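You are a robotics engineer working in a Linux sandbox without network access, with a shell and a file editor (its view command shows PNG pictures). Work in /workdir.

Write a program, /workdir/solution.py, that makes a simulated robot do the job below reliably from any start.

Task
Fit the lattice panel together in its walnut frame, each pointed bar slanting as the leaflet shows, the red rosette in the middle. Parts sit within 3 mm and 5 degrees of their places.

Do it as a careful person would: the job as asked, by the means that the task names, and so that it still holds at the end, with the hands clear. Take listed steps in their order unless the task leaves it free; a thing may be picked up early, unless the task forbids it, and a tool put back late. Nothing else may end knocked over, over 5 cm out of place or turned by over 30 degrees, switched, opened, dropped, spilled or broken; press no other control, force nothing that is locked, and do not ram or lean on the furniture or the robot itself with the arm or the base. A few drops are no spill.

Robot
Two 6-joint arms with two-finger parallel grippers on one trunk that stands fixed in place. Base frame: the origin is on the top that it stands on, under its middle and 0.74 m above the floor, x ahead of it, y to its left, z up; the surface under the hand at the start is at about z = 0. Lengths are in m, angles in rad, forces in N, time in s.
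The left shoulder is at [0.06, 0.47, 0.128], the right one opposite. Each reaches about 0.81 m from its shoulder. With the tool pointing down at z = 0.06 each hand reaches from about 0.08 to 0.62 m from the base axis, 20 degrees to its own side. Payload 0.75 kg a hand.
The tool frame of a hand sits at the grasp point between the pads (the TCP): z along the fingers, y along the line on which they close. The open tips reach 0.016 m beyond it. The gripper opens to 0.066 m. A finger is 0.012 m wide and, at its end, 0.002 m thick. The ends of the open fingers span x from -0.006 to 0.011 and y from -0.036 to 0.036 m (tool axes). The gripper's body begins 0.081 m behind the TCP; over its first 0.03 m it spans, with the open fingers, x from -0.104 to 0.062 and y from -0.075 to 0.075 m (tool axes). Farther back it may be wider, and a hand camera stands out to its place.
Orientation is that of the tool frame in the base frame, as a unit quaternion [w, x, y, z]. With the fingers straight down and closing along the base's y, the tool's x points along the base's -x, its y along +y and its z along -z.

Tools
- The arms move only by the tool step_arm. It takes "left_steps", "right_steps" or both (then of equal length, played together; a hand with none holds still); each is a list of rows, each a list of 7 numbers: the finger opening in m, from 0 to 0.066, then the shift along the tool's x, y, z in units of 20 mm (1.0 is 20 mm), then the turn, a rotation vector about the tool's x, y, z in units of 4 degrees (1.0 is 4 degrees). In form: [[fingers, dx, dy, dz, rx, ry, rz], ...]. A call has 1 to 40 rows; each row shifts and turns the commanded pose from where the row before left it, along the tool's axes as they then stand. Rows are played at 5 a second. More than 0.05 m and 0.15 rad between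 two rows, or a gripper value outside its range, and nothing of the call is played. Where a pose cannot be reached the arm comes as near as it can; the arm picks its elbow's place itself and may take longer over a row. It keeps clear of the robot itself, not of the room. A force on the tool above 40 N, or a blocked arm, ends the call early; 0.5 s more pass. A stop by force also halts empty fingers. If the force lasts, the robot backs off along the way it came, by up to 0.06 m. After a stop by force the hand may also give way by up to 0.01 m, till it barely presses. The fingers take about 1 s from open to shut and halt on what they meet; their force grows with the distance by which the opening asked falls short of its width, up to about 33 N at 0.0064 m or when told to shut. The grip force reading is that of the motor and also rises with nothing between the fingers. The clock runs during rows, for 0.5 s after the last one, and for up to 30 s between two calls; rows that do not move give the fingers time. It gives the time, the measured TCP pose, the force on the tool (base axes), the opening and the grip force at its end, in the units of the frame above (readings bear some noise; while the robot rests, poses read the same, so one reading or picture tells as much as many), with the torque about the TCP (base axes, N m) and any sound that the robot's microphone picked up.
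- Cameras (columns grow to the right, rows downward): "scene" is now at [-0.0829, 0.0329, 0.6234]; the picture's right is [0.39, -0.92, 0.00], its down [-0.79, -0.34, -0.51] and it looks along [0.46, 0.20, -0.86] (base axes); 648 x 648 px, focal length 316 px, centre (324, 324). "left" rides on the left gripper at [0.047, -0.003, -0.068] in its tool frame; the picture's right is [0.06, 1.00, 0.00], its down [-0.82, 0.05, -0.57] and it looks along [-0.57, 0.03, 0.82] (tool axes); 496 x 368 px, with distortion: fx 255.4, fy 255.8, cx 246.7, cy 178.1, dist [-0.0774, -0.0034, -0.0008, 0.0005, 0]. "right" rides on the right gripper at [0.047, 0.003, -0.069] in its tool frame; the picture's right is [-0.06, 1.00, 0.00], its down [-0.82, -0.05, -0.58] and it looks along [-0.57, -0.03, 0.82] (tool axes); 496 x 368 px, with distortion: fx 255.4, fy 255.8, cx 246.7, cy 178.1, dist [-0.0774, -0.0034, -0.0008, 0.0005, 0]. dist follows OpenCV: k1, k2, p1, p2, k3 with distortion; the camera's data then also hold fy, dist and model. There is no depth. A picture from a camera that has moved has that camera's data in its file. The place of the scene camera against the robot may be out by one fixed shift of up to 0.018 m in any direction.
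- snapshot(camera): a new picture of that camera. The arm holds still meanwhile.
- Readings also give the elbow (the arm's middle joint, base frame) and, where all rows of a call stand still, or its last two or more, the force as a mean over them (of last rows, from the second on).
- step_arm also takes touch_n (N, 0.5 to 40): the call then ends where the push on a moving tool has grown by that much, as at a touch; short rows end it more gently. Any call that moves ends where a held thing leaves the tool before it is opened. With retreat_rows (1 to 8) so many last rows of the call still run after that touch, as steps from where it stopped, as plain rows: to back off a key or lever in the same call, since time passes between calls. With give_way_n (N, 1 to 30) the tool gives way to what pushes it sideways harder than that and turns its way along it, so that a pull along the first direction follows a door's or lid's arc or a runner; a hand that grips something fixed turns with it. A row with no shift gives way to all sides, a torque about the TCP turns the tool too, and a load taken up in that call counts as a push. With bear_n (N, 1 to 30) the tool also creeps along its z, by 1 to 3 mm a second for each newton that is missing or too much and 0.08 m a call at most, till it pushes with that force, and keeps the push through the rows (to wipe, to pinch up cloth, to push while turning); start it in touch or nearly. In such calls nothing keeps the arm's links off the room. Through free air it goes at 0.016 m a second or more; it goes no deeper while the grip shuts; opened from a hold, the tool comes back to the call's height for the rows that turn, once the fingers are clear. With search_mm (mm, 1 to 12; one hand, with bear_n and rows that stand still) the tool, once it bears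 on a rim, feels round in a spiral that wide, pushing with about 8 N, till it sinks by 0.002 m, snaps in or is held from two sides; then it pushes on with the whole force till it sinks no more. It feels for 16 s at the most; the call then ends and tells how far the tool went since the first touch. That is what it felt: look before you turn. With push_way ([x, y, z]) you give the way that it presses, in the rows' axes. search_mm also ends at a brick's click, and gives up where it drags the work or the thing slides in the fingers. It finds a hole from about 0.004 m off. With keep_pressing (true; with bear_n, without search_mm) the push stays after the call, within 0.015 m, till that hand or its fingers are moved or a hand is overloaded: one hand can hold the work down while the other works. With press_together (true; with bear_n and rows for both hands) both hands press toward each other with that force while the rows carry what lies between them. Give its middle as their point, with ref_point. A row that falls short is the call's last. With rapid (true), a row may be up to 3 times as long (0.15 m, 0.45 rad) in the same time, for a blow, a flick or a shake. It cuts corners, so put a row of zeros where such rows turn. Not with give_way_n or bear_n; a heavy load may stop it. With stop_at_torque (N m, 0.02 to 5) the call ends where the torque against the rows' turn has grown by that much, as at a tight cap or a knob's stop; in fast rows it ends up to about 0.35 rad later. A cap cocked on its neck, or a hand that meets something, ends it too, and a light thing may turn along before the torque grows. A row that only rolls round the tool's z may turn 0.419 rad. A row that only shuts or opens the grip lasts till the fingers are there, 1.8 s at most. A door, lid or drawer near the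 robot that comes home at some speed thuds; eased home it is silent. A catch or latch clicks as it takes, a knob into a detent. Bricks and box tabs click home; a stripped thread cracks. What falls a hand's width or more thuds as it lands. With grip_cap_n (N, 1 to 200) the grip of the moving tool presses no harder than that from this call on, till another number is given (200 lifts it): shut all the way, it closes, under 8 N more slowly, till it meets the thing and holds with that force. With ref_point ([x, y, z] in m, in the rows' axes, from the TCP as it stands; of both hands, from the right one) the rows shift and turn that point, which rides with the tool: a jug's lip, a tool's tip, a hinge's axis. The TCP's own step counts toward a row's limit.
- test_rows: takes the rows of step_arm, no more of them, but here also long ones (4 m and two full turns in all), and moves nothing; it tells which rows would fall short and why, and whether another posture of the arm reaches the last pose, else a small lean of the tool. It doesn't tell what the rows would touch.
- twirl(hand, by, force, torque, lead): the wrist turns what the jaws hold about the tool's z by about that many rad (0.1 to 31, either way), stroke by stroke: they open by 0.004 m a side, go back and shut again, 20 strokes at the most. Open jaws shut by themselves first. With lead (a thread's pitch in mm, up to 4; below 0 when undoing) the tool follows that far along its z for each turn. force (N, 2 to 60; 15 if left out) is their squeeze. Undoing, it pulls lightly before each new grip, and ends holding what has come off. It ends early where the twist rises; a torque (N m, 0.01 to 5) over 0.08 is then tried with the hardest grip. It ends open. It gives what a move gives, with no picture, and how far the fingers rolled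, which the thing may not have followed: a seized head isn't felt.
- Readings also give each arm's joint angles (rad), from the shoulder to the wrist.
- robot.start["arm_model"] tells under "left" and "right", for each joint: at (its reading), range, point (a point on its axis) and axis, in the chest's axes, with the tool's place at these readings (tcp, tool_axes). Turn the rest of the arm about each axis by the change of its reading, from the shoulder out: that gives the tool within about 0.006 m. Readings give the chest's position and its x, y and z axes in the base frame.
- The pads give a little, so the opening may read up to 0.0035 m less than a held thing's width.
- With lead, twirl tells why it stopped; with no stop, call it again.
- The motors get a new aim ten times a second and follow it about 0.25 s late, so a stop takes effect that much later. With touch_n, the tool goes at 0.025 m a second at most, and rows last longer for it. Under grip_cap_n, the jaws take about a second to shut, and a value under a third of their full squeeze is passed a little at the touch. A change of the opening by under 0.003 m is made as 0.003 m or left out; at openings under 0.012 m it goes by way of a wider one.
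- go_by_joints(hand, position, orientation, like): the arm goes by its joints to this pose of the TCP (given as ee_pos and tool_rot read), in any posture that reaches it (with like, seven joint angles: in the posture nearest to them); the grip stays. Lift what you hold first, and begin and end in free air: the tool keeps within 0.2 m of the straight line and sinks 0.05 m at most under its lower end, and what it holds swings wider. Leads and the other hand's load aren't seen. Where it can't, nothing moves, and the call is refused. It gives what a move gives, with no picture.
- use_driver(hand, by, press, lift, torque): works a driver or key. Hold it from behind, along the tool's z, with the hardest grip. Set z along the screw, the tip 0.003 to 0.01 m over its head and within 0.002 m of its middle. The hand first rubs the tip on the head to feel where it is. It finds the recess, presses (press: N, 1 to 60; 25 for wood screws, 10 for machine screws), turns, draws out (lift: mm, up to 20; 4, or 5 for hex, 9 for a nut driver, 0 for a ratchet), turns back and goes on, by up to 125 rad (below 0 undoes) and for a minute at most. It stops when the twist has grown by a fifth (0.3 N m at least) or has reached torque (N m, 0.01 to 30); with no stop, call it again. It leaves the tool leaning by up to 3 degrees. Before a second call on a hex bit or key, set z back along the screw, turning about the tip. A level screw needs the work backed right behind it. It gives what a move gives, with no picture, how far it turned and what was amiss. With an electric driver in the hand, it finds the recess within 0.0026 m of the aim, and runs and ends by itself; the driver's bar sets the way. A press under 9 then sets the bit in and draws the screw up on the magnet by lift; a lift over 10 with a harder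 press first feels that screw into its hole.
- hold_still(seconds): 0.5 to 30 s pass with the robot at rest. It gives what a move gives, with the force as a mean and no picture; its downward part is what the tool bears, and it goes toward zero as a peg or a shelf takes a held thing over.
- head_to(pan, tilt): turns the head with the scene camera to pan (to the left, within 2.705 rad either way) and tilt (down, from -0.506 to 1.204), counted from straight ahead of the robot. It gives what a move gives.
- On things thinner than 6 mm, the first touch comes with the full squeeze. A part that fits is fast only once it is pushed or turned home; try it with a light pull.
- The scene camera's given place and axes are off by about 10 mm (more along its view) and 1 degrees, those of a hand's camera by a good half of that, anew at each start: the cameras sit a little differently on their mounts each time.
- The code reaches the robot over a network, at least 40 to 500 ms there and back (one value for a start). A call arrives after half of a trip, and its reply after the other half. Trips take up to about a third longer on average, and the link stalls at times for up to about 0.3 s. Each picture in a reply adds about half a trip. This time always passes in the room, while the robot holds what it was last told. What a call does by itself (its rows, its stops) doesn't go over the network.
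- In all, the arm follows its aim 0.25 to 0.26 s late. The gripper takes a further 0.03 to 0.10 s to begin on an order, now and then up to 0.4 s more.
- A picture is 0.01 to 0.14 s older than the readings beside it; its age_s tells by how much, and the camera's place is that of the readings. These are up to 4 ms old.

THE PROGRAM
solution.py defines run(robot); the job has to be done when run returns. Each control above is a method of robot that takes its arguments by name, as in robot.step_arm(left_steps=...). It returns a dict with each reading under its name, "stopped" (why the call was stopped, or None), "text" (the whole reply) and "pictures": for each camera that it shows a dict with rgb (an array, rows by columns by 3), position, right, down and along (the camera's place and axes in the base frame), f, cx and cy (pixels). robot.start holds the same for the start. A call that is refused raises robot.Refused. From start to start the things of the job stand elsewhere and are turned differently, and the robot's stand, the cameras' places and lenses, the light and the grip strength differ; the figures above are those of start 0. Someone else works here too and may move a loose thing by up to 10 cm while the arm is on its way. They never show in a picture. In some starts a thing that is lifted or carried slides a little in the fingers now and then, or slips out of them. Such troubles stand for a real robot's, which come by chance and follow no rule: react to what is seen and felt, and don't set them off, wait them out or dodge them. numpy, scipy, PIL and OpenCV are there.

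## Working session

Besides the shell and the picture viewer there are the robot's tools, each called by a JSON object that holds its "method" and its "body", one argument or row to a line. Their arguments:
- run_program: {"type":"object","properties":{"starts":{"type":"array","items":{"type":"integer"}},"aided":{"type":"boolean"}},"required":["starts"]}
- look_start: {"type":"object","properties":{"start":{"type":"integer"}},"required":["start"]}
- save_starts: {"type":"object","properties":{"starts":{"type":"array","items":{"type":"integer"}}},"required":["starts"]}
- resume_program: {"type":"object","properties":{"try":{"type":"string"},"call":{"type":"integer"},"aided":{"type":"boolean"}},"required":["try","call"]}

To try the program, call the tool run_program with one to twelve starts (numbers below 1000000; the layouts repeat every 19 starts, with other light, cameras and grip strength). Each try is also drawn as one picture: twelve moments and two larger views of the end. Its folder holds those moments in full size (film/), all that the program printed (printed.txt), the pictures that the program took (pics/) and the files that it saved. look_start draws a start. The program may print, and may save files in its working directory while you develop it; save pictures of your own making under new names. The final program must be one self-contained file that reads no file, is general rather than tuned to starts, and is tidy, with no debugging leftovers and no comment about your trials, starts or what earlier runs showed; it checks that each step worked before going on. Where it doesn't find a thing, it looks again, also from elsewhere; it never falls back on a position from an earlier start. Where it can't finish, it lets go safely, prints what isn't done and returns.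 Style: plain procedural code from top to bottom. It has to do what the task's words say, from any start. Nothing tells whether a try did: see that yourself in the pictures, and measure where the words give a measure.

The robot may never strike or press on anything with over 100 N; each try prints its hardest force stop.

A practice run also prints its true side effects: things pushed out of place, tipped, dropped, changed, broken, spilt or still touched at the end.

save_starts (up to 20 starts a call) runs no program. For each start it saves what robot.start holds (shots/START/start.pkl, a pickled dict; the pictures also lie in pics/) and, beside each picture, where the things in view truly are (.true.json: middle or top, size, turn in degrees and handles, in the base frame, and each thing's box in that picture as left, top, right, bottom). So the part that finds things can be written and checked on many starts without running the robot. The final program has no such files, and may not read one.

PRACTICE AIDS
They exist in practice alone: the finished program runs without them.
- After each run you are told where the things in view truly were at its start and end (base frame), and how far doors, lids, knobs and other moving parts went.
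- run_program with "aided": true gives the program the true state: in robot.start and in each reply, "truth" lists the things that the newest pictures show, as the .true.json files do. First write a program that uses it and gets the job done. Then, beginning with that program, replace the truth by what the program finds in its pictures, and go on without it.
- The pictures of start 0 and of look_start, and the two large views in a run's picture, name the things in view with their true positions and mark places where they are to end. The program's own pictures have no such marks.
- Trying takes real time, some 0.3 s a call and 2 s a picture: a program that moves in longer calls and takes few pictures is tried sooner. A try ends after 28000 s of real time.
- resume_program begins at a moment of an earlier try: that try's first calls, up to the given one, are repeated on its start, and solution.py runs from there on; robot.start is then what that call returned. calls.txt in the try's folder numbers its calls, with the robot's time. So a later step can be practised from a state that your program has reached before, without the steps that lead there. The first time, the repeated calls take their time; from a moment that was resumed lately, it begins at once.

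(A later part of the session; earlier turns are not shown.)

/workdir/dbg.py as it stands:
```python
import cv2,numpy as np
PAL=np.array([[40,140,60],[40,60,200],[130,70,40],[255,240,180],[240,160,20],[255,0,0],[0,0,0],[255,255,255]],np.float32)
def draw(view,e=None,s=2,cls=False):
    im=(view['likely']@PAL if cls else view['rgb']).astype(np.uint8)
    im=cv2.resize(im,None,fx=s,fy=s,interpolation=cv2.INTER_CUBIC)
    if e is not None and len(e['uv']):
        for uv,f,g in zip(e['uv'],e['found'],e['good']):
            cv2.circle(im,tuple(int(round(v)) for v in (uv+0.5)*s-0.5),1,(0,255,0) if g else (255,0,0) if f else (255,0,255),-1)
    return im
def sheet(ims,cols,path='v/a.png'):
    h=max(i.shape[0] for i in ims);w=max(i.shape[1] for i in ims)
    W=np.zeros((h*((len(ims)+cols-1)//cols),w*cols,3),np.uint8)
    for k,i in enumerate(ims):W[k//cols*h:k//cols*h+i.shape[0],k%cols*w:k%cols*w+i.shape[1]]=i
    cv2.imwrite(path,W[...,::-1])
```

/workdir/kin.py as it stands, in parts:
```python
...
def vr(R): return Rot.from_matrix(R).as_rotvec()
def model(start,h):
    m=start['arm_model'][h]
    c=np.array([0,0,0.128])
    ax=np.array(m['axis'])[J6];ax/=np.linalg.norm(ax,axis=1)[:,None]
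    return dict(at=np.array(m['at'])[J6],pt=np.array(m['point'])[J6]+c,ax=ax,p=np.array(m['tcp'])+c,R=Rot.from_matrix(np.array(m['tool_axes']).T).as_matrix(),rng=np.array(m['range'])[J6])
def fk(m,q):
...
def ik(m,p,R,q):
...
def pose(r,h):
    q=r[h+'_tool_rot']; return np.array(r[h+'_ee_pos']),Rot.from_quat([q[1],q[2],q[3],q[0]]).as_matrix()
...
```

View /workdir/start0/pics/000_scene.png

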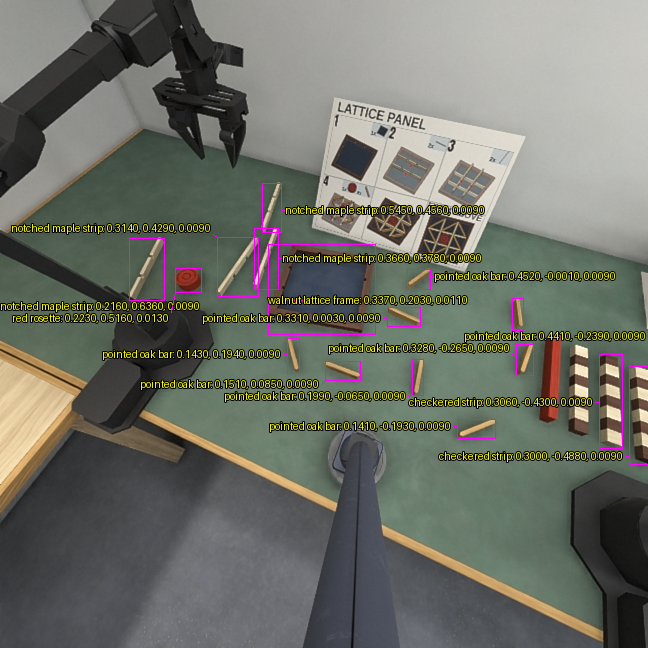

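View /workdir/v/b.png

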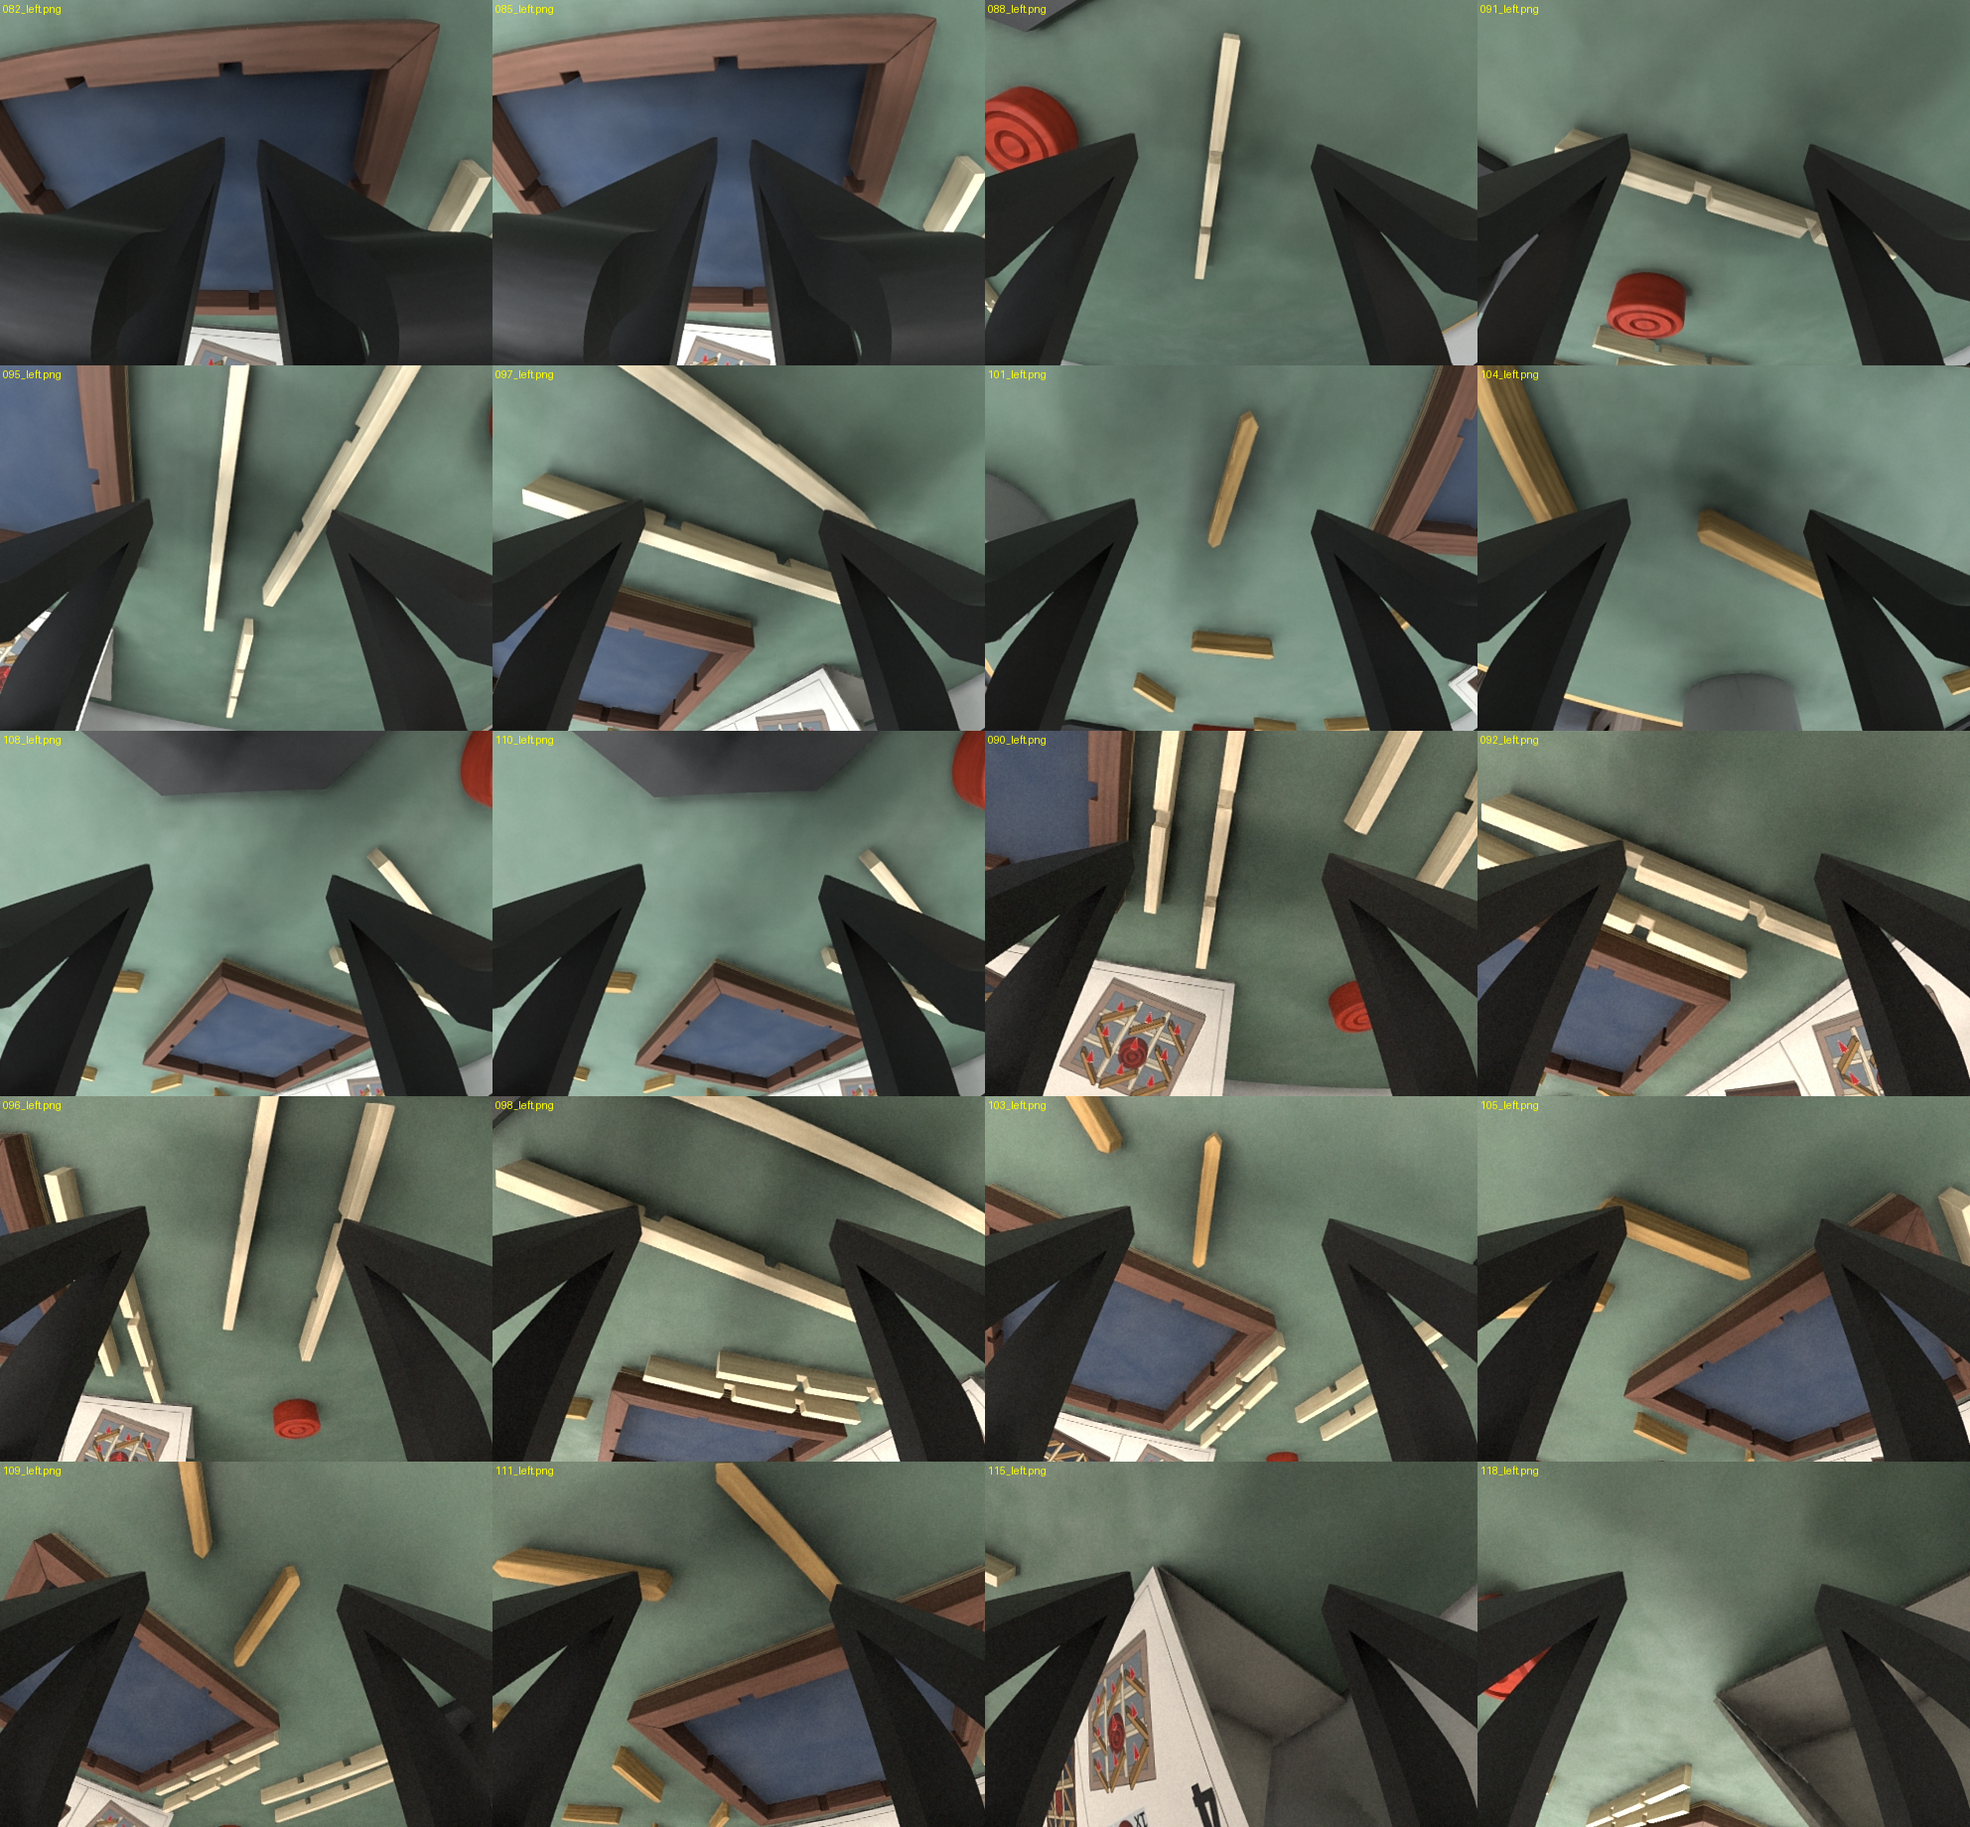

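```bash
cd /workdir && cat t1.py t2.py mont.py; python3 -c "
import pickle
s=pickle.load(open('shots/0/start.pkl','rb'))
print(s.keys()); print(s['arm_model'])
"; cat shots/0/pics/*scene.true.json | head -c 5000
```

```text
import sys,pickle,time;sys.path.insert(0,'src')
from vis0 import *
from dbg import *
np.set_printoptions(precision=2,suppress=True,linewidth=170)
F=frame_shape()
ims=[];OUT={}
for s in [0,11,12]:
    st,L=pickle.load(open(f'runs/005_start{s}/log.pkl','rb'))
    t=[t for t in st['truth'] if 'frame' in t['name']][0]
    S=[l for l in L if l['kind']=='snap']
    OUT[s]=[]
    for i,l in enumerate(S[1:37]):
        t0=time.time()
        v=make_view(l['pic']);T0=v['T'].copy()
        t1=time.time()
        b=dict(shape=F,T=flat(*t['centre'][:2],0,np.radians(t['yaw'])),sigma=np.zeros(6))
        e=fit(v,[b],np.r_[[0.015]*3,[0.07]*3],(40,25,12,6,3,2,2))
        dR=np.degrees(turn_of(v['T'][:3,:3]@T0[:3,:3].T))
        print(s,i,l['q'],'dp',(v['T'][:3,3]-T0[:3,3])*1e3,'dR',dR,e['good'].sum(),e['found'].sum(),len(e['good']),'rms %.2f'%np.std(e['error'][e['good']]),'t %.2f %.2f'%(t1-t0,time.time()-t1))
        OUT[s].append((v['T'],T0,b['T'],l))
        if i in (0,1,3,16):ims.append(draw(v,e,1));
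        if i in (1,):ims.append(draw(v,None,1,True))
pickle.dump(OUT,open('fits.pkl','wb'))
sheet(ims,3)
import sys,pickle,time;sys.path.insert(0,'src')
from vis0 import *
from dbg import *
from scipy.optimize import least_squares
np.set_printoptions(precision=2,suppress=True,linewidth=170)
OUT=pickle.load(open('fits.pkl','rb'))
P=dict(IN=0.092, POCKET=0.098, SLOT=0.005, PITCH=0.032, FLOOR=0.006)
for s in [0,11,12]:
  views=[]
  for T,T0,TF,l in OUT[s][:17]:
    v=make_view(l['pic']);v['T']=inv(TF)@T;views.append(v)
  for it in range(3):
    F=frame_shape(**P);E=np.array(F['edges'],float)
    D=[(np.array(frame_shape(**{**P,k:P[k]+1e-4})['edges'],float)-E)/1e-4 for k in P]
    H=0;G=0;sq=[]
    for v in views:
        b=dict(shape=F,T=np.eye(4),sigma=np.zeros(6))
        e=fit(v,[b],np.r_[[0.015]*3,[0.07]*3],(6,4,3,3))
        Ts=inv(v['T']);X=apply(Ts,e['local'])
        g=v['f']/X[:,2:]*np.c_[e['n'],-(e['n']*X[:,:2]).sum(1)/X[:,2]]
        gb=g@Ts[:3,:3]
        a,bb=E[e['ids'],0],E[e['ids'],1];t=(np.linalg.norm(e['local']-a,axis=1)/np.linalg.norm(bb-a,axis=1))[:,None]
        Jp=np.array([(gb*(d[e['ids'],0]*(1-t)+d[e['ids'],1]*t)).sum(1) for d in D]).T
        # intrinsics: f scale, radial ; bright bias
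        uvn=(e['uv']-v['c']);r2=(uvn**2).sum(1)/v['f']**2
        A=sample(v['rgb'],(e['uv']+2.5*e['n'])[None])[0].mean(1);B=sample(v['rgb'],(e['uv']-2.5*e['n'])[None])[0].mean(1)
        Jp=np.c_[Jp,(uvn*e['n']).sum(1),(uvn*e['n']).sum(1)*r2,np.tanh(np.log((A+1)/(B+1))*2)*1e3]
        Jc=np.c_[g,np.cross(X,g)]
        w=np.sqrt(e['found']*e['weight']/(1+(e['error']/1.0)**2))
        Jp=Jp*w[:,None];Jc=Jc*w[:,None];r=e['error']*w
        Q=np.linalg.qr(Jc)[0];Jp-=Q@(Q.T@Jp);r-=Q@(Q.T@r)
        H=H+Jp.T@Jp;G=G+Jp.T@r;sq+=list(e['error'][e['good']])
    d=np.linalg.solve(H,G)
    for k,x in zip(P,d):P[k]+=x
    print(s,{k:round(float(x)*1e3,2) for k,x in P.items()},d[len(P):]*1e3,np.std(sq))
import sys
from PIL import Image, ImageDraw
out=sys.argv[1]; cols=int(sys.argv[2]); s=float(sys.argv[3]); fs=sys.argv[4:]
ims=[Image.open(f).convert('RGB') for f in fs]
w=int(max(i.width for i in ims)*s);h=int(max(i.height for i in ims)*s)
W=Image.new('RGB',(w*cols,h*((len(ims)+cols-1)//cols)))
for k,(im,f) in enumerate(zip(ims,fs)):
    im=im.resize((int(im.width*s),int(im.height*s)),Image.LANCZOS)
    ImageDraw.Draw(im).text((3,3),f.split('/')[-1],fill=(255,255,0))
    W.paste(im,((k%cols)*w,(k//cols)*h))
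W.save(out)
dict_keys(['stopped', 'text', 'time', 'left_ee_pos', 'left_tool_rot', 'left_wrist_force', 'left_ft_torque', 'left_gripper_width', 'left_grasp_force', 'left_joint angles', 'left_elbow', 'right_ee_pos', 'right_tool_rot', 'right_wrist_force', 'right_ft_torque', 'right_gripper_width', 'right_grasp_force', 'right_joint angles', 'right_elbow', 'chest position', 'chest axes', 'head pan, tilt', 'pictures', 'arm_model'])
{'left': {'at': [0.17802, -0.2152, 0.0, 1.60134, -0.00035, 1.775, 0.17837], 'range': [[-3.05433, 3.05433], [-1.81514, 1.22173], [0.0, 0.0], [0.03491, 3.10669], [-3.05433, 3.05433], [-1.8326, 2.19911], [-3.05433, 3.05433]], 'point': [[0.06, 0.47, -0.048], [0.06, 0.47, 0.0], [0.06, 0.47, 0.0], [0.0542, 0.471, 0.3058], [0.2477, 0.4362, 0.3426], [0.3445, 0.4188, 0.3609], [0.3424, 0.4192, 0.2562]], 'axis': [[0.0, 0.0, -1.0], [0.177, 0.9842, 0.0], [0.0, 0.0, 0.0], [0.177, 0.9842, 0.0], [-0.9675, 0.174, -0.1836], [0.177, 0.9842, 0.0003], [0.0191, -0.0037, 0.9998]], 'slides': [False, False, False, False, False, False, False], 'tcp': [0.3407, 0.4196, 0.1612], 'tool_axes': [[-0.9998, -0.0014, 0.0183], [-0.0013, 1.0, 0.0037], [-0.0183, 0.0037, -0.9998]]}, 'right': {'at': [0.00332, -0.06388, 0.0, 1.73329, -0.00175, 1.49208, 0.00401], 'range': [[-3.05433, 3.05433], [-1.81514, 1.22173], [0.0, 0.0], [0.03491, 3.10669], [-3.05433, 3.05433], [-1.8326, 2.19911], [-3.05433, 3.05433]], 'point': [[0.06, -0.47, -0.048], [0.06, -0.47, 0.0], [0.06, -0.47, 0.0], [0.1003, -0.4699, 0.3032], [0.2993, -0.4692, 0.2836], [0.3988, -0.4689, 0.2737], [0.3967, -0.4691, 0.169]], 'axis': [[0.0, 0.0, 1.0], [-0.0034, 1.0, 0.0], [0.0, 0.0, 0.0], [-0.0034, 1.0, 0.0], [0.9951, 0.0034, -0.0983], [-0.0036, 1.0, -0.0018], [-0.0198, -0.0019, -0.9998]], 'slides': [False, False, False, False, False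, False, False], 'tcp': [0.3949, -0.4692, 0.074], 'tool_axes': [[-0.9998, 0.0012, 0.019], [0.0012, 1.0, -0.0019], [-0.019, -0.0019, -0.9998]]}}
{"time_s": 0.0, "things": [{"name": "walnut lattice frame", "centre": [0.337, 0.203, 0.011], "size": [0.216, 0.216, 0.022], "yaw": 101.0, "tilt": 0, "foot_top_z": [0.0, 0.022], "box": [268, 244, 375, 334]}, {"name": "notched maple strip", "centre": [0.216, 0.636, 0.009], "size": [0.193, 0.008, 0.018], "yaw": -163.0, "tilt": 0, "foot_top_z": [0.0, 0.018], "box": [129, 238, 164, 300]}, {"name": "notched maple strip", "centre": [0.366, 0.378, 0.009], "size": [0.193, 0.008, 0.018], "yaw": 13.0, "tilt": 180, "foot_top_z": [0.0, 0.018], "box": [254, 228, 278, 289]}, {"name": "notched maple strip", "centre": [0.545, 0.456, 0.009], "size": [0.193, 0.008, 0.018], "yaw": 14.0, "tilt": 0, "foot_top_z": [0.0, 0.018], "box": [262, 183, 281, 232]}, {"name": "notched maple strip", "centre": [0.314, 0.429, 0.009], "size": [0.193, 0.008, 0.018], "yaw": 2.0, "tilt": 180, "foot_top_z": [0.0, 0.018], "box": [217, 237, 258, 296]}, {"name": "pointed oak bar", "centre": [0.141, -0.193, 0.009], "size": [0.078, 0.008, 0.018], "yaw": 133.0, "tilt": 0, "foot_top_z": [0.0, 0.018], "box": [457, 419, 495, 438]}, {"name": "pointed oak bar", "centre": [0.151, 0.085, 0.009], "size": [0.078, 0.008, 0.018], "yaw": -89.0, "tilt": 0, "foot_top_z": [0.0, 0.018], "box": [325, 361, 360, 380]}, {"name": "pointed oak bar", "centre": [0.199, -0.065, 0.009], "size": [0.078, 0.008, 0.018], "yaw": 5.0, "tilt": 0, "foot_top_z": [0.0, 0.018], "box": [412, 359, 423, 395]}, {"name": "pointed oak bar", "centre": [0.328, -0.265, 0.009], "size": [0.078, 0.008, 0.018], "yaw": 171.0, "tilt": 0, "foot_top_z": [0.0, 0.018], "box": [516, 344, 533, 375]}, {"name": "pointed oak bar", "centre":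 [0.143, 0.194, 0.009], "size": [0.078, 0.008, 0.018], "yaw": -141.0, "tilt": 0, "foot_top_z": [0.0, 0.018], "box": [287, 338, 299, 373]}, {"name": "pointed oak bar", "centre": [0.331, 0.003, 0.009], "size": [0.078, 0.008, 0.018], "yaw": 83.0, "tilt": 0, "foot_top_z": [0.0, 0.018], "box": [387, 307, 420, 326]}, {"name": "pointed oak bar", "centre": [0.441, -0.239, 0.009], "size": [0.078, 0.008, 0.018], "yaw": -169.0, "tilt": 0, "foot_top_z": [0.0, 0.018], "box": [512, 298, 523, 330]}, {"name": "pointed oak bar", "centre": [0.452, -0.001, 0.009], "size": [0.078, 0.008, 0.018], "yaw": -28.0, "tilt": 0, "foot_top_z": [0.0, 0.018], "box": [407, 269, 430, 289]}, {"name": "red rosette", "centre": [0.223, 0.516, 0.013], "size": [0.055, 0.055, 0.026], "yaw": -49.0, "tilt": 0, "foot_top_z": [0.0, 0.026], "box": [175, 268, 201, 292]}, {"name": "checkered strip", "centre": [0.306, -0.43, 0.009], "size": [0.024, 0.192, 0.018], "yaw": 90.0, "tilt": 0, "foot_top_z": [0.0, 0.018], "box": [599, 354, 622, 448]}, {"name": "checkered strip", "centre": [0.3, -0.488, 0.009], "size": [0.024, 0.192, 0.018], "yaw": -90.0, "tilt": 0, "foot_top_z": [0.0, 0.018], "box": [629, 366, 648, 464]}]}
```

```bash
cd /workdir && cat > t4.py <<'E'
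import sys,pickle;sys.path.insert(0,'src')
from kin import *
np.set_printoptions(precision=2,suppress=True,linewidth=170)
for s in [0,11,12]:
    st,L=pickle.load(open(f'runs/005_start{s}/log.pkl','rb'))
    m=model(st,'left')
    M=[l for l in L if l['kind']=='move'][:37]
    E=[];Tq=[];D=[]
    for l in M:
        r=l['r'];p,R=pose(r,'left');p0,R0,J=fk(m,l['q'])
        D.append(np.r_[p-p0,vr(R@R0.T)]*1e3)
        E.append((l['q']-l['qc'])*1e3);Tq.append(J.T@np.r_[r['left_wrist_force'],r['left_ft_torque']])
    E=np.array(E);Tq=np.array(Tq);D=np.array(D)
    print(s,'fk diff mean',D.mean(0),'std',D.std(0))
    for j in range(6):
        c=np.polyfit(E[:,j],Tq[:,j],1);print(j,'kp',c[0]*1e3,'off',-c[1]/c[0],'res',np.std(Tq[:,j]-np.polyval(c,E[:,j])),'range',Tq[:,j].min(),Tq[:,j].max())
    if s==0:
        print(repr(M[3]['r']['left_joint angles']),repr(M[3]['r']['left_ee_pos']),M[3]['r']['left_tool_rot'],M[3]['r']['left_wrist_force']);print(M[3]['r']['text'])
        for l,e,t in zip(M[16:],E[16:],Tq[16:]):print((l['qc']-M[16]['qc'])*1e3,(l['q']-M[16]['qc'])*1e3,t)
        print([l for l in L if l['kind']=='snap'][3]['pic']['position'].tolist() if hasattr([l for l in L if l['kind']=='snap'][3]['pic']['position'],'tolist') else [l for l in L if l['kind']=='snap'][3]['pic']['position'], [l for l in L if l['kind']=='snap'][3]['pic']['right'])
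E
python3 t4.py
```

```text
0 fk diff mean [ 0.05  0.05 -0.    0.52  0.08 -0.13] std [0.29 0.24 0.3  1.35 1.24 0.88]
0 kp 3.8972376763764616 off 10.903650512130966 res 0.20752341399021884 range -0.3775573237392801 0.44370583520686385
1 kp 40.84975814038496 off 5.5774957766937865 res 0.7314485465032387 range -1.240010811453333 1.3690223716175507
2 kp 40.64968053826422 off 12.535615665895259 res 1.576830073980807 range -3.1332204871412346 2.9591191643350383
3 kp -14.978610918089293 off -9.570935419245455 res 0.1472279395473938 range -0.22315502676308308 0.3156189566847218
4 kp 4.6256143769749976 off 3.1896135031587787 res 0.9017055654042658 range -2.099256595013994 1.8058950237003035
5 kp 0.14572620332443662 off 74.30378863259543 res 0.06608223667487569 range -0.11834756489198622 0.12736949960021432
[0.766, -0.171, 0.0, 2.1, -0.01, 1.218, -0.031] [0.2688, 0.2721, 0.129] [0.001, 0.389, 0.921, 0.005] [3.4, -4.6, 0.0]
time: 6.6
left_ee_pos: [0.2688, 0.2721, 0.129]
left_tool_rot: [0.001, 0.389, 0.921, 0.005]
left_wrist_force: [3.4, -4.6, 0.0]
left_ft_torque: [-0.06, 0.0, 0.07]
left_gripper_width: 0.0658
left_grasp_force: 0.0
left_joint angles: [0.766, -0.171, 0.0, 2.1, -0.01, 1.218, -0.031]
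left_elbow: [0.0651, 0.465, 0.4337]
right_ee_pos: [0.3949, -0.4693, 0.2019]
right_tool_rot: [-0.009, 0.001, 1.0, -0.001]
right_wrist_force: [0.6, -0.9, 0.7]
right_ft_torque: [0.05, 0.02, -0.06]
right_gripper_width: 0.0661
right_grasp_force: 0.2
right_joint angles: [0.003, -0.065, 0.0, 1.733, -0.002, 1.492, 0.003]
right_elbow: [0.0999, -0.47, 0.4311]
left joints allow a turn about the tool's z of: [2.967, -2.967]
chest position: [-0.0001, 0.0001, 0.1279]
chest axes: [[1.0, 0.0, 0.0], [0.0, 1.0, 0.0], [0.0, 0.0, 1.0]]
head pan, tilt: [0.403, 1.042]
[0. 0. 0. 0. 0. 0.] [  2.76   5.06  23.13 -12.39 -20.25  70.79] [-0.02  0.8   2.9   0.06  1.81 -0.05]
[  -71.42  -353.88   757.17     0.18  -402.13 -1641.69] [  -39.24  -328.94   756.13   -12.39  -414.25 -1517.21] [ 0.32  0.04 -2.2   0.09 -1.36 -0.01]
[  -69.92  -349.88   760.17     3.18  -399.13 -1638.69] [  -39.24  -331.94   768.13    -9.39  -421.25 -1519.21] [ 0.25 -0.22 -1.96  0.13 -1.19  0.07]
[  -68.42  -345.88   763.17     6.18  -396.13 -1635.69] [  -39.24  -331.94   770.13    -7.39  -416.25 -1519.21] [ 0.17 -0.58 -1.84 -0.   -0.87 -0.04]
[  -66.92  -341.88   766.17     9.18  -393.13 -1632.69] [  -39.24  -331.94   771.13    -7.39  -418.25 -1519.21] [-0.1  -0.61 -1.11 -0.18 -0.35 -0.09]
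[  -65.42  -337.88   769.17    12.18  -390.13 -1629.69] [  -39.24  -331.94   773.13     1.61  -413.25 -1519.21] [-0.14 -0.99 -1.45 -0.22 -0.43 -0.1 ]
[  -63.92  -333.88   772.17    15.18  -387.13 -1626.69] [  -36.24  -324.94   777.13     8.61  -406.25 -1516.21] [ 0.14 -0.49 -0.76 -0.01 -0.2  -0.03]
[  -62.42  -329.88   775.17    18.18  -384.13 -1623.69] [  -34.24  -322.94   778.13     8.61  -409.25 -1514.21] [ 0.   -1.07 -1.21 -0.1  -0.18 -0.07]
[  -60.92  -325.88   778.17    21.18  -381.13 -1620.69] [  -34.24  -321.94   785.13    16.61  -407.25 -1514.21] [-0.04 -0.49 -0.65 -0.2  -0.12 -0.12]
[  -62.42  -329.88   775.17    18.18  -384.13 -1623.69] [  -34.24  -319.94   785.13    11.61  -406.25 -1510.21] [-0.23 -0.08  0.4  -0.17  0.33 -0.04]
[  -63.92  -333.88   772.17    15.18  -387.13 -1626.69] [  -34.24  -319.94   785.13     8.61  -406.25 -1510.21] [-0.21  0.58  1.36  0.    0.6   0.09]
[  -65.42  -337.88   769.17    12.18  -390.13 -1629.69] [  -34.24  -319.94   785.13     8.61  -407.25 -1514.21] [-0.38  0.88  1.98 -0.03  0.76  0.13]
[  -66.92  -341.88   766.17     9.18  -393.13 -1632.69] [  -34.24  -319.94   785.13     1.61  -413.25 -1514.21] [ 0.08  1.22  0.85  0.06 -0.03  0.02]
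[  -68.42  -345.88   763.17     6.18  -396.13 -1635.69] [  -34.24  -321.94   780.13    -5.39  -413.25 -1516.21] [0.43 1.36 1.28 0.28 0.07 0.03]
[  -69.92  -349.88   760.17     3.18  -399.13 -1638.69] [  -36.24  -326.94   778.13   -10.39  -418.25 -1517.21] [-0.13  0.92  0.37 -0.01 -0.24  0.03]
[  -71.42  -353.88   757.17     0.18  -402.13 -1641.69] [  -37.24  -335.94   778.13   -14.39  -420.25 -1519.21] [ 0.44  0.77  0.25  0.32 -0.18  0.05]
[  -72.92  -357.88   754.17    -2.82  -405.13 -1644.69] [  -37.24  -335.94   775.13   -19.39  -421.25 -1519.21] [0.38 1.2  1.04 0.24 0.11 0.03]
[  -74.42  -361.88   751.17    -5.82  -408.13 -1647.69] [  -39.24  -338.94   773.13   -23.39  -425.25 -1524.21] [0.02 1.37 1.35 0.1  0.11 0.05]
[  -75.92  -365.88   748.17    -8.82  -411.13 -1650.69] [  -41.24  -345.94   771.13   -26.39  -430.25 -1524.21] [ 0.16  1.05  0.65  0.19 -0.09  0.07]
[  -77.42  -369.88   745.17   -11.82  -414.13 -1653.69] [  -43.24  -349.94   770.13   -28.39  -434.25 -1526.21] [0.4  1.2  1.06 0.3  0.14 0.06]
[  -78.92  -373.88   742.17   -14.82  -417.13 -1656.69] [  -44.24  -354.94   768.13   -31.39  -435.25 -1533.21] [0.08 1.23 1.03 0.14 0.15 0.06]
[0.234, 0.3035, 0.1973] [0.67 0.74 0.01]
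11 fk diff mean [ 0.07 -0.07  0.04  0.14 -0.15  0.03] std [0.27 0.27 0.36 1.33 1.22 1.25]
0 kp 23.771244791412027 off -0.47827081438417 res 0.16302108464293436 range -0.5850062879517678 0.36433402847571805
1 kp 39.01220659013456 off -2.5030185479213687 res 0.7457025922745789 range -1.1928656923190633 1.577065006240656
2 kp 150.32933373288333 off -1.2891928017974599 res 1.0659887814896112 range -2.9269984469480748 3.030603167906738
3 kp 0.44909946978804827 off -36.779021534307894 res 0.15031368507039583 range -0.31101016638454154 0.2530984184311458
4 kp 11.146287535145126 off 10.06751415453284 res 1.0007797249686092 range -2.0965319503528312 2.074013768091289
5 kp 9.752715235715275 off 0.35401970112194975 res 0.05385843127054258 range -0.139472100980731 0.15794714029209367
12 fk diff mean [-0.07 -0.05  0.07  0.07 -0.08 -0.02] std [0.23 0.26 0.23 1.09 1.01 1.1 ]
0 kp 26.133494931488247 off 0.8430481536722021 res 0.21344929253511297 range -0.6456728738323138 0.4088244752249406
1 kp 54.61588213139702 off 0.19919467778339967 res 0.7925205890226015 range -1.316079568711588 1.7102605595245841
2 kp 141.52904990846696 off -3.3331523500696916 res 1.1236703919874798 range -2.737047014336971 3.343610382352879
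3 kp -3.341150564892789 off -3.2740734581234787 res 0.14935253896426096 range -0.3045941184188746 0.27879334933739947
4 kp 14.020710694231575 off 12.25628997242731 res 0.986718743410891 range -1.9769932277402376 2.4620393901865185
5 kp 10.745980000487684 off 2.243169713323176 res 0.0436148859467732 range -0.14880823290229242 0.14872954187603302
```

```bash
cd /workdir && cat > t4.py <<'E'
import sys,pickle;sys.path.insert(0,'src')
from kin import *
np.set_printoptions(precision=1,suppress=True,linewidth=190)
OUT=pickle.load(open('fits.pkl','rb'))
for s in [11,12]:
    st,L=pickle.load(open(f'runs/005_start{s}/log.pkl','rb'))
    m=model(st,'left')
    M=[l for l in L if l['kind']=='move'][:38]
    for i,l in enumerate(M[17:]):
        r=l['r'];p,R=pose(r,'left');p0,R0,J=fk(m,l['q'])
        q2=ik(m,p,R,l['q'])
        T=OUT[s][min(35,16+i)];
        print((l['qc']-M[17]['qc'])*1e3,(q2-M[17]['qc'])*1e3,10*J.T@np.r_[r['left_wrist_force'],r['left_ft_torque']],(l['pc']-M[17]['pc'])*1e3,(p-M[17]['pc'])*1e3,(T[0][:3,3]-OUT[s][16][0][:3,3])*1e3,(T[1][:3,3]-OUT[s][16][1][:3,3])*1e3)
    print(repr(T[3]['pic']['position']),repr(T[3]['pic']['right']))
E
python3 t4.py
```

```text
[0. 0. 0. 0. 0. 0.] [  1.5  13.6 -10.3  -3.3  -2.8   7.2] [ -2.   -4.2 -26.7  -1.2 -14.9   0.2] [0. 0. 0.] [ 1.9 -2.7 -2.2] [0. 0. 0.] [0. 0. 0.]
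[1.5 4.  3.  3.  3.  3. ] [ 1.1 14.5 -7.1 -0.8  4.3  7.5] [  3.3  -0.1 -11.    1.5  -7.5   0.5] [-2.   1.  -2.2] [ 0.2 -0.7 -3.3] [-1.3  1.6 -0.6] [-1.5  1.8 -0.6]
[3. 8. 6. 6. 6. 6.] [ 2.1 13.3 -2.6 -0.9  8.2  8.6] [-1.2 -3.2 -2.7 -1.1 -0.8  0.1] [-3.9  2.1 -4.3] [-1.4  1.  -4. ] [-2.4  2.8 -1.2] [-2.3  2.8 -0.9]
[ 4.5 12.   9.   9.   9.   9. ] [ 1.6 13.9 -0.6  0.4 11.1  9.4] [-0.7 -4.4 -7.2 -2.  -3.1 -1.4] [-5.9  3.1 -6.4] [-2.2  2.1 -4.7] [-3.1  3.4 -1.7] [-3.2  3.5 -1.5]
[ 6. 16. 12. 12. 12. 12.] [ 1.4 13.1  4.6  7.6  8.5 11.4] [ -0.9  -5.8 -13.3  -1.1  -5.7  -0.1] [-7.9  4.2 -8.5] [-3.9  2.5 -5.7] [-4.2  3.6 -2.6] [-4.3  3.7 -2.4]
[ 7.5 20.  15.  15.  15.  15. ] [ 4.4 13.4  6.3  8.9 12.  11.7] [  1.1  -9.  -12.   -0.7  -3.5  -1.1] [ -9.9   5.2 -10.6] [-5.7  2.9 -6.2] [-6.   3.7 -2.8] [-6.3  3.9 -2.6]
[ 9. 24. 18. 18. 18. 18.] [ 6.2 18.5  9.5 15.6 17.  19.9] [-0.8 -7.1 -9.2 -0.2 -3.1  0.4] [-11.8   6.3 -12.6] [-8.6  4.  -8.7] [-7.8  3.9 -4.7] [-8.   4.2 -4.5]
[10.5 28.  21.  21.  21.  21. ] [ 5.8 18.7 15.1 15.5 18.4 19.5] [  1.3 -11.9 -16.8  -0.   -5.3  -0.9] [-13.8   7.4 -14.6] [ -9.8   6.  -10.1] [-8.8  5.3 -6. ] [-8.9  5.3 -5.8]
[ 9. 24. 18. 18. 18. 18.] [ 5.4 19.3 15.6 16.1 20.1 18.8] [-3.6 -5.4 -4.9 -1.4  0.4  0.1] [-11.8   6.3 -12.6] [-10.1   6.5 -10.4] [-8.6  5.2 -6.4] [-8.7  5.2 -6.1]
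[ 7.5 20.  15.  15.  15.  15. ] [ 5.9 18.4 17.  13.6 15.6 18.6] [-0.1  1.9  2.9  2.   1.   1.4] [ -9.9   5.2 -10.6] [ -9.6   6.3 -10.5] [-8.7  5.6 -6.4] [-8.8  5.6 -6.2]
[ 6. 16. 12. 12. 12. 12.] [ 5.4 19.  15.8 11.4 15.2 13.3] [ 0.2  2.3 -1.8  0.4 -1.6 -0. ] [-7.9  4.2 -8.5] [ -8.9   6.2 -10.4] [-7.9  5.9 -6.7] [-7.9  6.  -6.4]
[ 4.5 12.   9.   9.   9.   9. ] [ 3.5 19.1 15.3 10.1 10.  12.1] [ 1.7  8.7  1.6  0.6 -3.5  0.3] [-5.9  3.1 -6.4] [ -7.5   5.7 -10.4] [-7.   5.7 -6.6] [-7.2  5.9 -6.6]
[3. 8. 6. 6. 6. 6.] [ 3.9 17.6 10.1  5.5 11.7  9. ] [ 1.2 13.  11.7  2.5  0.7  1.6] [-3.9  2.1 -4.3] [-6.   4.7 -8.6] [-5.8  5.1 -5.2] [-5.9  5.3 -5.2]
[1.5 4.  3.  3.  3.  3. ] [ 3.4 15.1  9.8  3.6  6.2  7.5] [ 0.2 13.4 11.1  1.   0.7  0.6] [-2.   1.  -2.2] [-4.8  3.8 -7.7] [-5.1  4.7 -4.4] [-5.2  4.8 -4.3]
[ 0. -0.  0. -0. -0.  0.] [ 1.4  9.8  7.8 -5.5  3.4 10.3] [-1.8 12.5 10.9  0.9  1.6  1.2] [ 0.  0. -0.] [-2.   3.7 -5.4] [-3.2  5.2 -2.6] [-3.2  5.3 -2.4]
[-1.5 -4.  -3.  -3.  -3.  -3. ] [-0.8  8.6  1.9 -6.1  0.5 -1.6] [ 0.8 13.2 11.4  1.4  1.6  0.3] [ 2.  -1.   2.2] [ 0.3  1.9 -3.5] [-1.4  4.1 -0.9] [-1.3  4.4 -0.7]
[-3. -8. -6. -6. -6. -6.] [-0.8  1.6 -1.5 -6.5  0.8 -1.4] [ 0.7 15.8 16.1  1.9  2.4  1.3] [ 3.9 -2.   4.4] [ 1.3  0.6 -0.2] [-0.7  3.3  1.9] [-0.7  3.3  2. ]
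[ -4.5 -12.   -9.   -9.   -9.   -9. ] [ -2.2  -3.5  -4.8 -13.5   0.4  -1.1] [-0.2 15.3 11.2  1.8  0.8  1.2] [ 5.9 -3.   6.6] [3.6 0.2 2.5] [0.9 3.4 4.3] [1.  3.6 4.5]
[ -6. -16. -12. -12. -12. -12.] [ -4.3  -5.7  -6.8 -13.9  -5.5  -3. ] [-0.  12.3  9.6  1.4  0.2  1.2] [ 7.8 -3.9  8.9] [ 5.4 -1.   3.8] [2.5 2.8 5.4] [2.4 3.  5.3]
[ -7.5 -20.  -15.  -15.  -15.  -15. ] [ -7.8  -8.6 -11.6 -14.1  -7.8 -12.4] [1.2 9.5 6.3 1.2 0.3 0.4] [ 9.7 -4.9 11.2] [ 7.8 -2.2  6.1] [4.4 2.1 7.4] [4.3 2.3 7.4]
[ -9. -24. -18. -18. -18. -18.] [ -8.6 -12.1 -13.6 -20.3  -8.6 -14. ] [ 0.4 13.9 10.1  2.   0.7  1.6] [11.6 -5.8 13.5] [ 9.5 -2.3  7.9] [4.4 2.1 7.4] [4.3 2.3 7.4]
array([0.2, 0.2, 0.1]) array([-0.,  1., -0.])
[0. 0. 0. 0. 0. 0.] [  6.8  13.3 -12.2  -7.2   4.4  12.6] [ -1.2  -1.7 -22.1   1.3 -12.8   1.5] [0. 0. 0.] [ 0.5 -2.8 -1.6] [0. 0. 0.] [0. 0. 0.]
[1.5 4.  3.  3.  3.  3. ] [ 6.  11.9 -8.6 -3.3  4.5  7.7] [ -0.1  -3.1 -22.9   0.2 -14.1   0.3] [-2.   1.  -2.2] [-0.5 -2.  -2. ] [-0.6  1.  -0.4] [-0.4  0.9 -0.5]
[3. 8. 6. 6. 6. 6.] [ 5.1 10.5 -1.2 -1.5  6.7  7.9] [  0.8  -4.1 -19.3  -1.4 -10.5  -1.3] [-3.9  2.1 -4.3] [-2.2  0.5 -3.4] [-1.9  2.7 -1.5] [-1.8  2.7 -1.5]
[ 4.5 12.   9.   9.   9.   9. ] [ 5.1 10.3 -0.4 -0.8  9.   9.6] [-2.1 -5.  -9.4 -2.2 -4.1 -1.1] [-5.9  3.1 -6.4] [-2.7  1.  -3.5] [-2.3  3.  -1.5] [-2.   2.7 -1.4]
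[ 6. 16. 12. 12. 12. 12.] [ 4.9 11.8  0.5  8.2 16.6 10.6] [ 3.  -3.7 -4.8  0.4 -2.  -0.7] [-7.9  4.2 -8.5] [-5.   1.8 -4.2] [-3.9  3.7 -1.7] [-3.5  3.3 -1.7]
[ 7.5 20.  15.  15.  15.  15. ] [ 5.9 12.4  4.   5.7 15.7 16.9] [  1.5 -12.3 -11.1  -0.2  -1.3  -1. ] [ -9.9   5.2 -10.6] [-5.6  2.8 -5.3] [-4.5  4.6 -2.8] [-4.2  3.5 -2.6]
[ 9. 24. 18. 18. 18. 18.] [ 4.7 15.3  9.9 16.7 18.1 13.9] [ 0.6 -8.1 -9.3 -0.  -2.8 -0.6] [-11.8   6.3 -12.6] [-8.4  4.3 -7.7] [-6.3  5.4 -5. ] [-6.1  4.8 -4.7]
[10.5 28.  21.  21.  21.  21. ] [ 5.4 18.  11.7 15.4 22.5 15.3] [-2.6 -9.3 -7.9 -2.1 -0.4 -0.9] [-13.8   7.4 -14.6] [-9.4  5.7 -9. ] [-7.   6.4 -6. ] [-6.5  5.2 -5.5]
[ 9. 24. 18. 18. 18. 18.] [ 6.  21.8 10.2 12.1 28.  17.6] [-0.2 -4.2 -1.3 -0.   1.7 -0.5] [-11.8   6.3 -12.6] [-9.6  6.6 -9.9] [-7.   6.6 -7. ] [-6.4  5.7 -6.9]
[ 7.5 20.  15.  15.  15.  15. ] [ 6.5 20.7 11.4 10.3 19.5 19. ] [-1.1 -2.9 -6.7 -0.3 -2.  -0.2] [ -9.9   5.2 -10.6] [-8.7  5.6 -9.9] [-6.5  6.2 -7.2] [-6.1  5.4 -6.9]
[ 6. 16. 12. 12. 12. 12.] [ 6.2 20.8 11.2 10.3 19.6 18.8] [-2.8  7.   1.8 -0.5 -2.6  0.4] [-7.9  4.2 -8.5] [-8.6  5.6 -9.9] [-6.4  6.3 -7.2] [-6.   5.4 -6.9]
[ 4.5 12.   9.   9.   9.   9. ] [ 5.5 20.7 11.3  9.4 16.9 12.5] [-1.7  7.3  6.2  0.   0.3  0.5] [-5.9  3.1 -6.4] [-8.   5.4 -9.9] [-5.8  6.5 -7.1] [-5.   5.6 -6.9]
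[3. 8. 6. 6. 6. 6.] [ 6.  20.2  9.4  3.  13.2 14.5] [ 1.9 17.1 16.3  1.4  2.5  0.7] [-3.9  2.1 -4.3] [-6.4  4.7 -9.3] [-4.9  5.8 -6.6] [-4.6  5.2 -6.5]
[1.5 4.  3.  3.  3.  3. ] [ 5.1 17.6  5.2 -0.3 13.2 11.3] [ 1.1 12.7  7.9  0.8 -0.5  0.6] [-2.   1.  -2.2] [-4.7  3.8 -7.4] [-3.8  5.4 -4.8] [-3.3  4.7 -4.2]
[ 0. -0.  0. -0. -0.  0.] [ 3.6  9.1  6.8 -3.5  6.2  7.5] [ 3.1 14.4 10.5  2.4  0.6  1.1] [ 0.  0. -0.] [-3.   3.2 -4.9] [-2.6  5.2 -2.6] [-2.1  4.8 -2.2]
[-1.5 -4.  -3.  -3.  -3.  -3. ] [ 2.3  5.7  2.8 -6.7  6.9  5.9] [-0.1 10.5  8.1  0.5  1.1  0.7] [ 2.  -1.   2.2] [-1.3  2.5 -2.7] [-1.3  4.7 -0.8] [-1.1  4.3 -0.6]
[-3. -8. -6. -6. -6. -6.] [ 2.1  2.   0.4 -9.2  1.9  1. ] [-0.2 15.6 11.9  0.6  0.7  1.1] [ 3.9 -2.   4.4] [ 0.3  1.  -0.8] [0.1 3.9 0.5] [0.5 3.8 0.6]
[ -4.5 -12.   -9.   -9.   -9.   -9. ] [  0.   -3.6  -2.1 -10.3  -2.8  -4.6] [ 0.3 13.2  7.9  1.5 -0.3  1.3] [ 5.8 -3.   6.6] [ 2.3 -0.3  1.8] [1.2 3.4 3. ] [1.4 3.4 3. ]
[ -6. -16. -12. -12. -12. -12.] [ -1.4  -8.3  -3.7 -15.3  -4.4  -5.4] [ 0.7 15.3 12.9  0.9  0.7  0.4] [ 7.8 -3.9  8.9] [ 4.1 -0.5  3.9] [2.7 3.5 4.8] [3.  3.4 4.5]
[ -7.5 -20.  -15.  -15.  -15.  -15. ] [ -2.2 -14.3  -7.9 -18.7 -10.8  -6.4] [ 3.2 13.   7.   2.5 -0.6  0.9] [ 9.7 -4.9 11.2] [ 6.6 -2.6  7.2] [4.3 2.4 7.7] [4.4 2.3 7.4]
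[ -9. -24. -18. -18. -18. -18.] [ -4.3 -15.  -11.9 -15.9  -9.4 -10.1] [ 5.1 13.2 10.5  2.7  1.4  0.7] [11.6 -5.8 13.5] [ 7.5 -3.4  8.5] [4.3 2.4 7.7] [4.4 2.3 7.4]
array([0.2, 0.2, 0.1]) array([-0.,  1., -0.])
```

```bash
cd /workdir && cat > t5.py <<'E'
import json,glob,numpy as np
np.set_printoptions(precision=3,suppress=True,linewidth=190)
S=[np.array([0.06,0.47]),np.array([0.06,-0.47])]
pat=[[1,1,-1],[-1,0,-1],[-1,1,1]]
for s in range(19):
    T={}
    for f in glob.glob(f'shots/{s}/pics/*.true.json'):
        for t in json.load(open(f))['things']:T[(t['name'],tuple(t['centre']))]=t
    T=list(T.values())
    f=[t for t in T if 'frame' in t['name']][0];c=np.array(f['centre'][:2]);y=(np.radians(f['yaw'])+np.pi/4)%(np.pi/2)-np.pi/4
    R=np.array([[np.cos(y),-np.sin(y)],[np.sin(y),np.cos(y)]])
    out=[]
    for i in range(3):
        for j in range(3):
            p=c+R@[0.064*(1-i),0.064*(1-j)]
            d=R@np.array([1,-pat[i][j]])/2**.5
            b=[]
            for sh in S:
                b.append((np.linalg.norm(p-sh),min(np.linalg.norm(p+k*0.07*d-sh) for k in(-1,1))))
            b=np.array(b)
            out.append('%d%s/%d'%(b[:,0].min()*1e3,'LR'[b[:,0].argmin()],b[:,1].min()*1e3))
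    L=[t for t in T if 'leaf' in t['name'] or 'panel' in t['name'] and 'frame' not in t['name']]
    far=[(t['name'][:8],t['centre'][:2],t['yaw'],round(min(np.linalg.norm(np.array(t['centre'][:2])-sh) for sh in S),3)) for t in T if t['name'].split()[-1] in('bar','rosette') or 'notched' in t['name']]
    print(s,c,round(np.degrees(y)),' '.join(out),[(t['centre'][:2],t['yaw']) for t in L],[x for x in far if x[3]>0.55],len(far))
print(set(t['name'] for t in T))
E
python3 t5.py
```

```text
0 [0.337 0.203] 11 379L/309 424L/354 474L/469 334L/337 384L/358 438L/426 295L/288 351L/286 410L/346 [] [('pointed ', [0.452, -0.001], -28.0, np.float64(0.611))] 13
1 [0.305 0.176] 4 378L/309 423L/353 472L/468 332L/336 382L/356 436L/424 293L/287 349L/283 407L/343 [([0.62, 0.269], -91.0)] [('pointed ', [0.513, 0.012], -19.0, np.float64(0.644))] 13
2 [ 0.353 -0.079] 3 578R/529 531R/536 488R/419 539R/470 488R/458 441R/371 504R/437 450R/441 398R/396 [([0.592, 0.08], -91.0)] [] 13
3 [ 0.347 -0.002] -4 544L/474 581R/521 528R/459 501L/499 548R/525 493R/425 463L/454 518L/450 463R/443 [] [] 13
4 [0.362 0.126] 2 457L/388 500L/430 547L/546 410L/416 457L/428 508L/501 367L/365 420L/352 475L/408 [([0.616, 0.053], -90.0)] [('pointed ', [0.43, -0.053], -10.0, np.float64(0.557))] 13
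5 [0.207 0.037] -9 439L/369 490L/421 477R/418 401L/391 457L/436 464R/410 371L/352 431L/368 459R/413 [([0.608, 0.027], -87.0)] [('pointed ', [0.451, 0.007], 61.0, np.float64(0.606))] 13
6 [0.366 0.077] -2 498L/428 541L/471 588L/536 450L/456 498L/467 548L/503 408L/406 459L/391 514L/446 [([0.606, 0.04], -91.0)] [] 13
7 [0.358 0.07 ] -6 503L/434 544L/474 588R/521 453L/455 498L/466 547L/492 408L/410 457L/388 510L/442 [([0.6, 0.013], -93.0)] [] 13
8 [0.346 0.061] 3 486L/416 535L/466 587L/518 446L/440 499L/474 549R/480 411L/397 468L/403 515R/463 [([0.61, 0.021], -94.0)] [] 13
9 [ 0.208 -0.06 ] 0 511L/447 461R/445 405R/338 488L/435 435R/421 376R/312 473L/425 418R/384 356R/325 [([0.62, -0.094], -91.0)] [('notched ', [0.414, 0.034], -137.0, np.float64(0.562))] 13
10 [0.374 0.041] 3 520L/450 569L/499 590R/520 479L/475 531L/506 548R/478 443L/431 499L/433 511R/492 [([0.603, 0.06], -90.0)] [] 13
11 [0.33 0.15] 0 420L/351 462L/392 508L/508 372L/376 418L/388 469L/462 328L/328 380L/312 435L/369 [([0.573, 0.272], -89.0)] [('pointed ', [0.499, -0.019], 93.0, np.float64(0.629))] 13
12 [0.33 0.15] 0 420L/351 462L/392 508L/508 372L/376 418L/388 469L/462 328L/328 380L/312 435L/369 [([0.606, 0.15], -89.0)] [('pointed ', [0.433, -0.009], -43.0, np.float64(0.593))] 13
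13 [0.341 0.041] 1 500L/430 549L/480 566R/496 459L/454 512L/488 528R/460 425L/411 481L/416 496R/476 [([0.599, 0.116], -84.0)] [] 13
14 [0.343 0.061] 6 479L/410 531L/462 584L/521 442L/432 497L/475 549R/480 411L/393 470L/406 513R/467 [([0.585, -0.024], -94.0)] [] 13
15 [0.359 0.156] 9 426L/356 472L/403 522L/517 382L/382 433L/407 487L/474 344L/336 400L/334 458L/394 [([0.607, 0.13], -93.0)] [] 13
16 [0.365 0.039] -10 536L/467 575L/505 562R/495 485L/483 528L/494 534R/469 437L/442 484L/414 512R/466 [([0.607, 0.026], -90.0)] [] 13
17 [0.345 0.04 ] -1 507L/437 554L/484 564R/495 464L/462 515L/489 528R/460 427L/417 482L/415 498R/474 [] [] 13
18 [0.346 0.007] -2 533L/463 582L/512 538R/468 492L/488 544L/518 501R/433 455L/444 511L/445 469R/451 [([0.615, -0.022], -89.0)] [] 13
{'notched maple strip', 'walnut lattice frame', 'red rosette', 'pointed oak bar', 'leaflet', 'red caul'}
```

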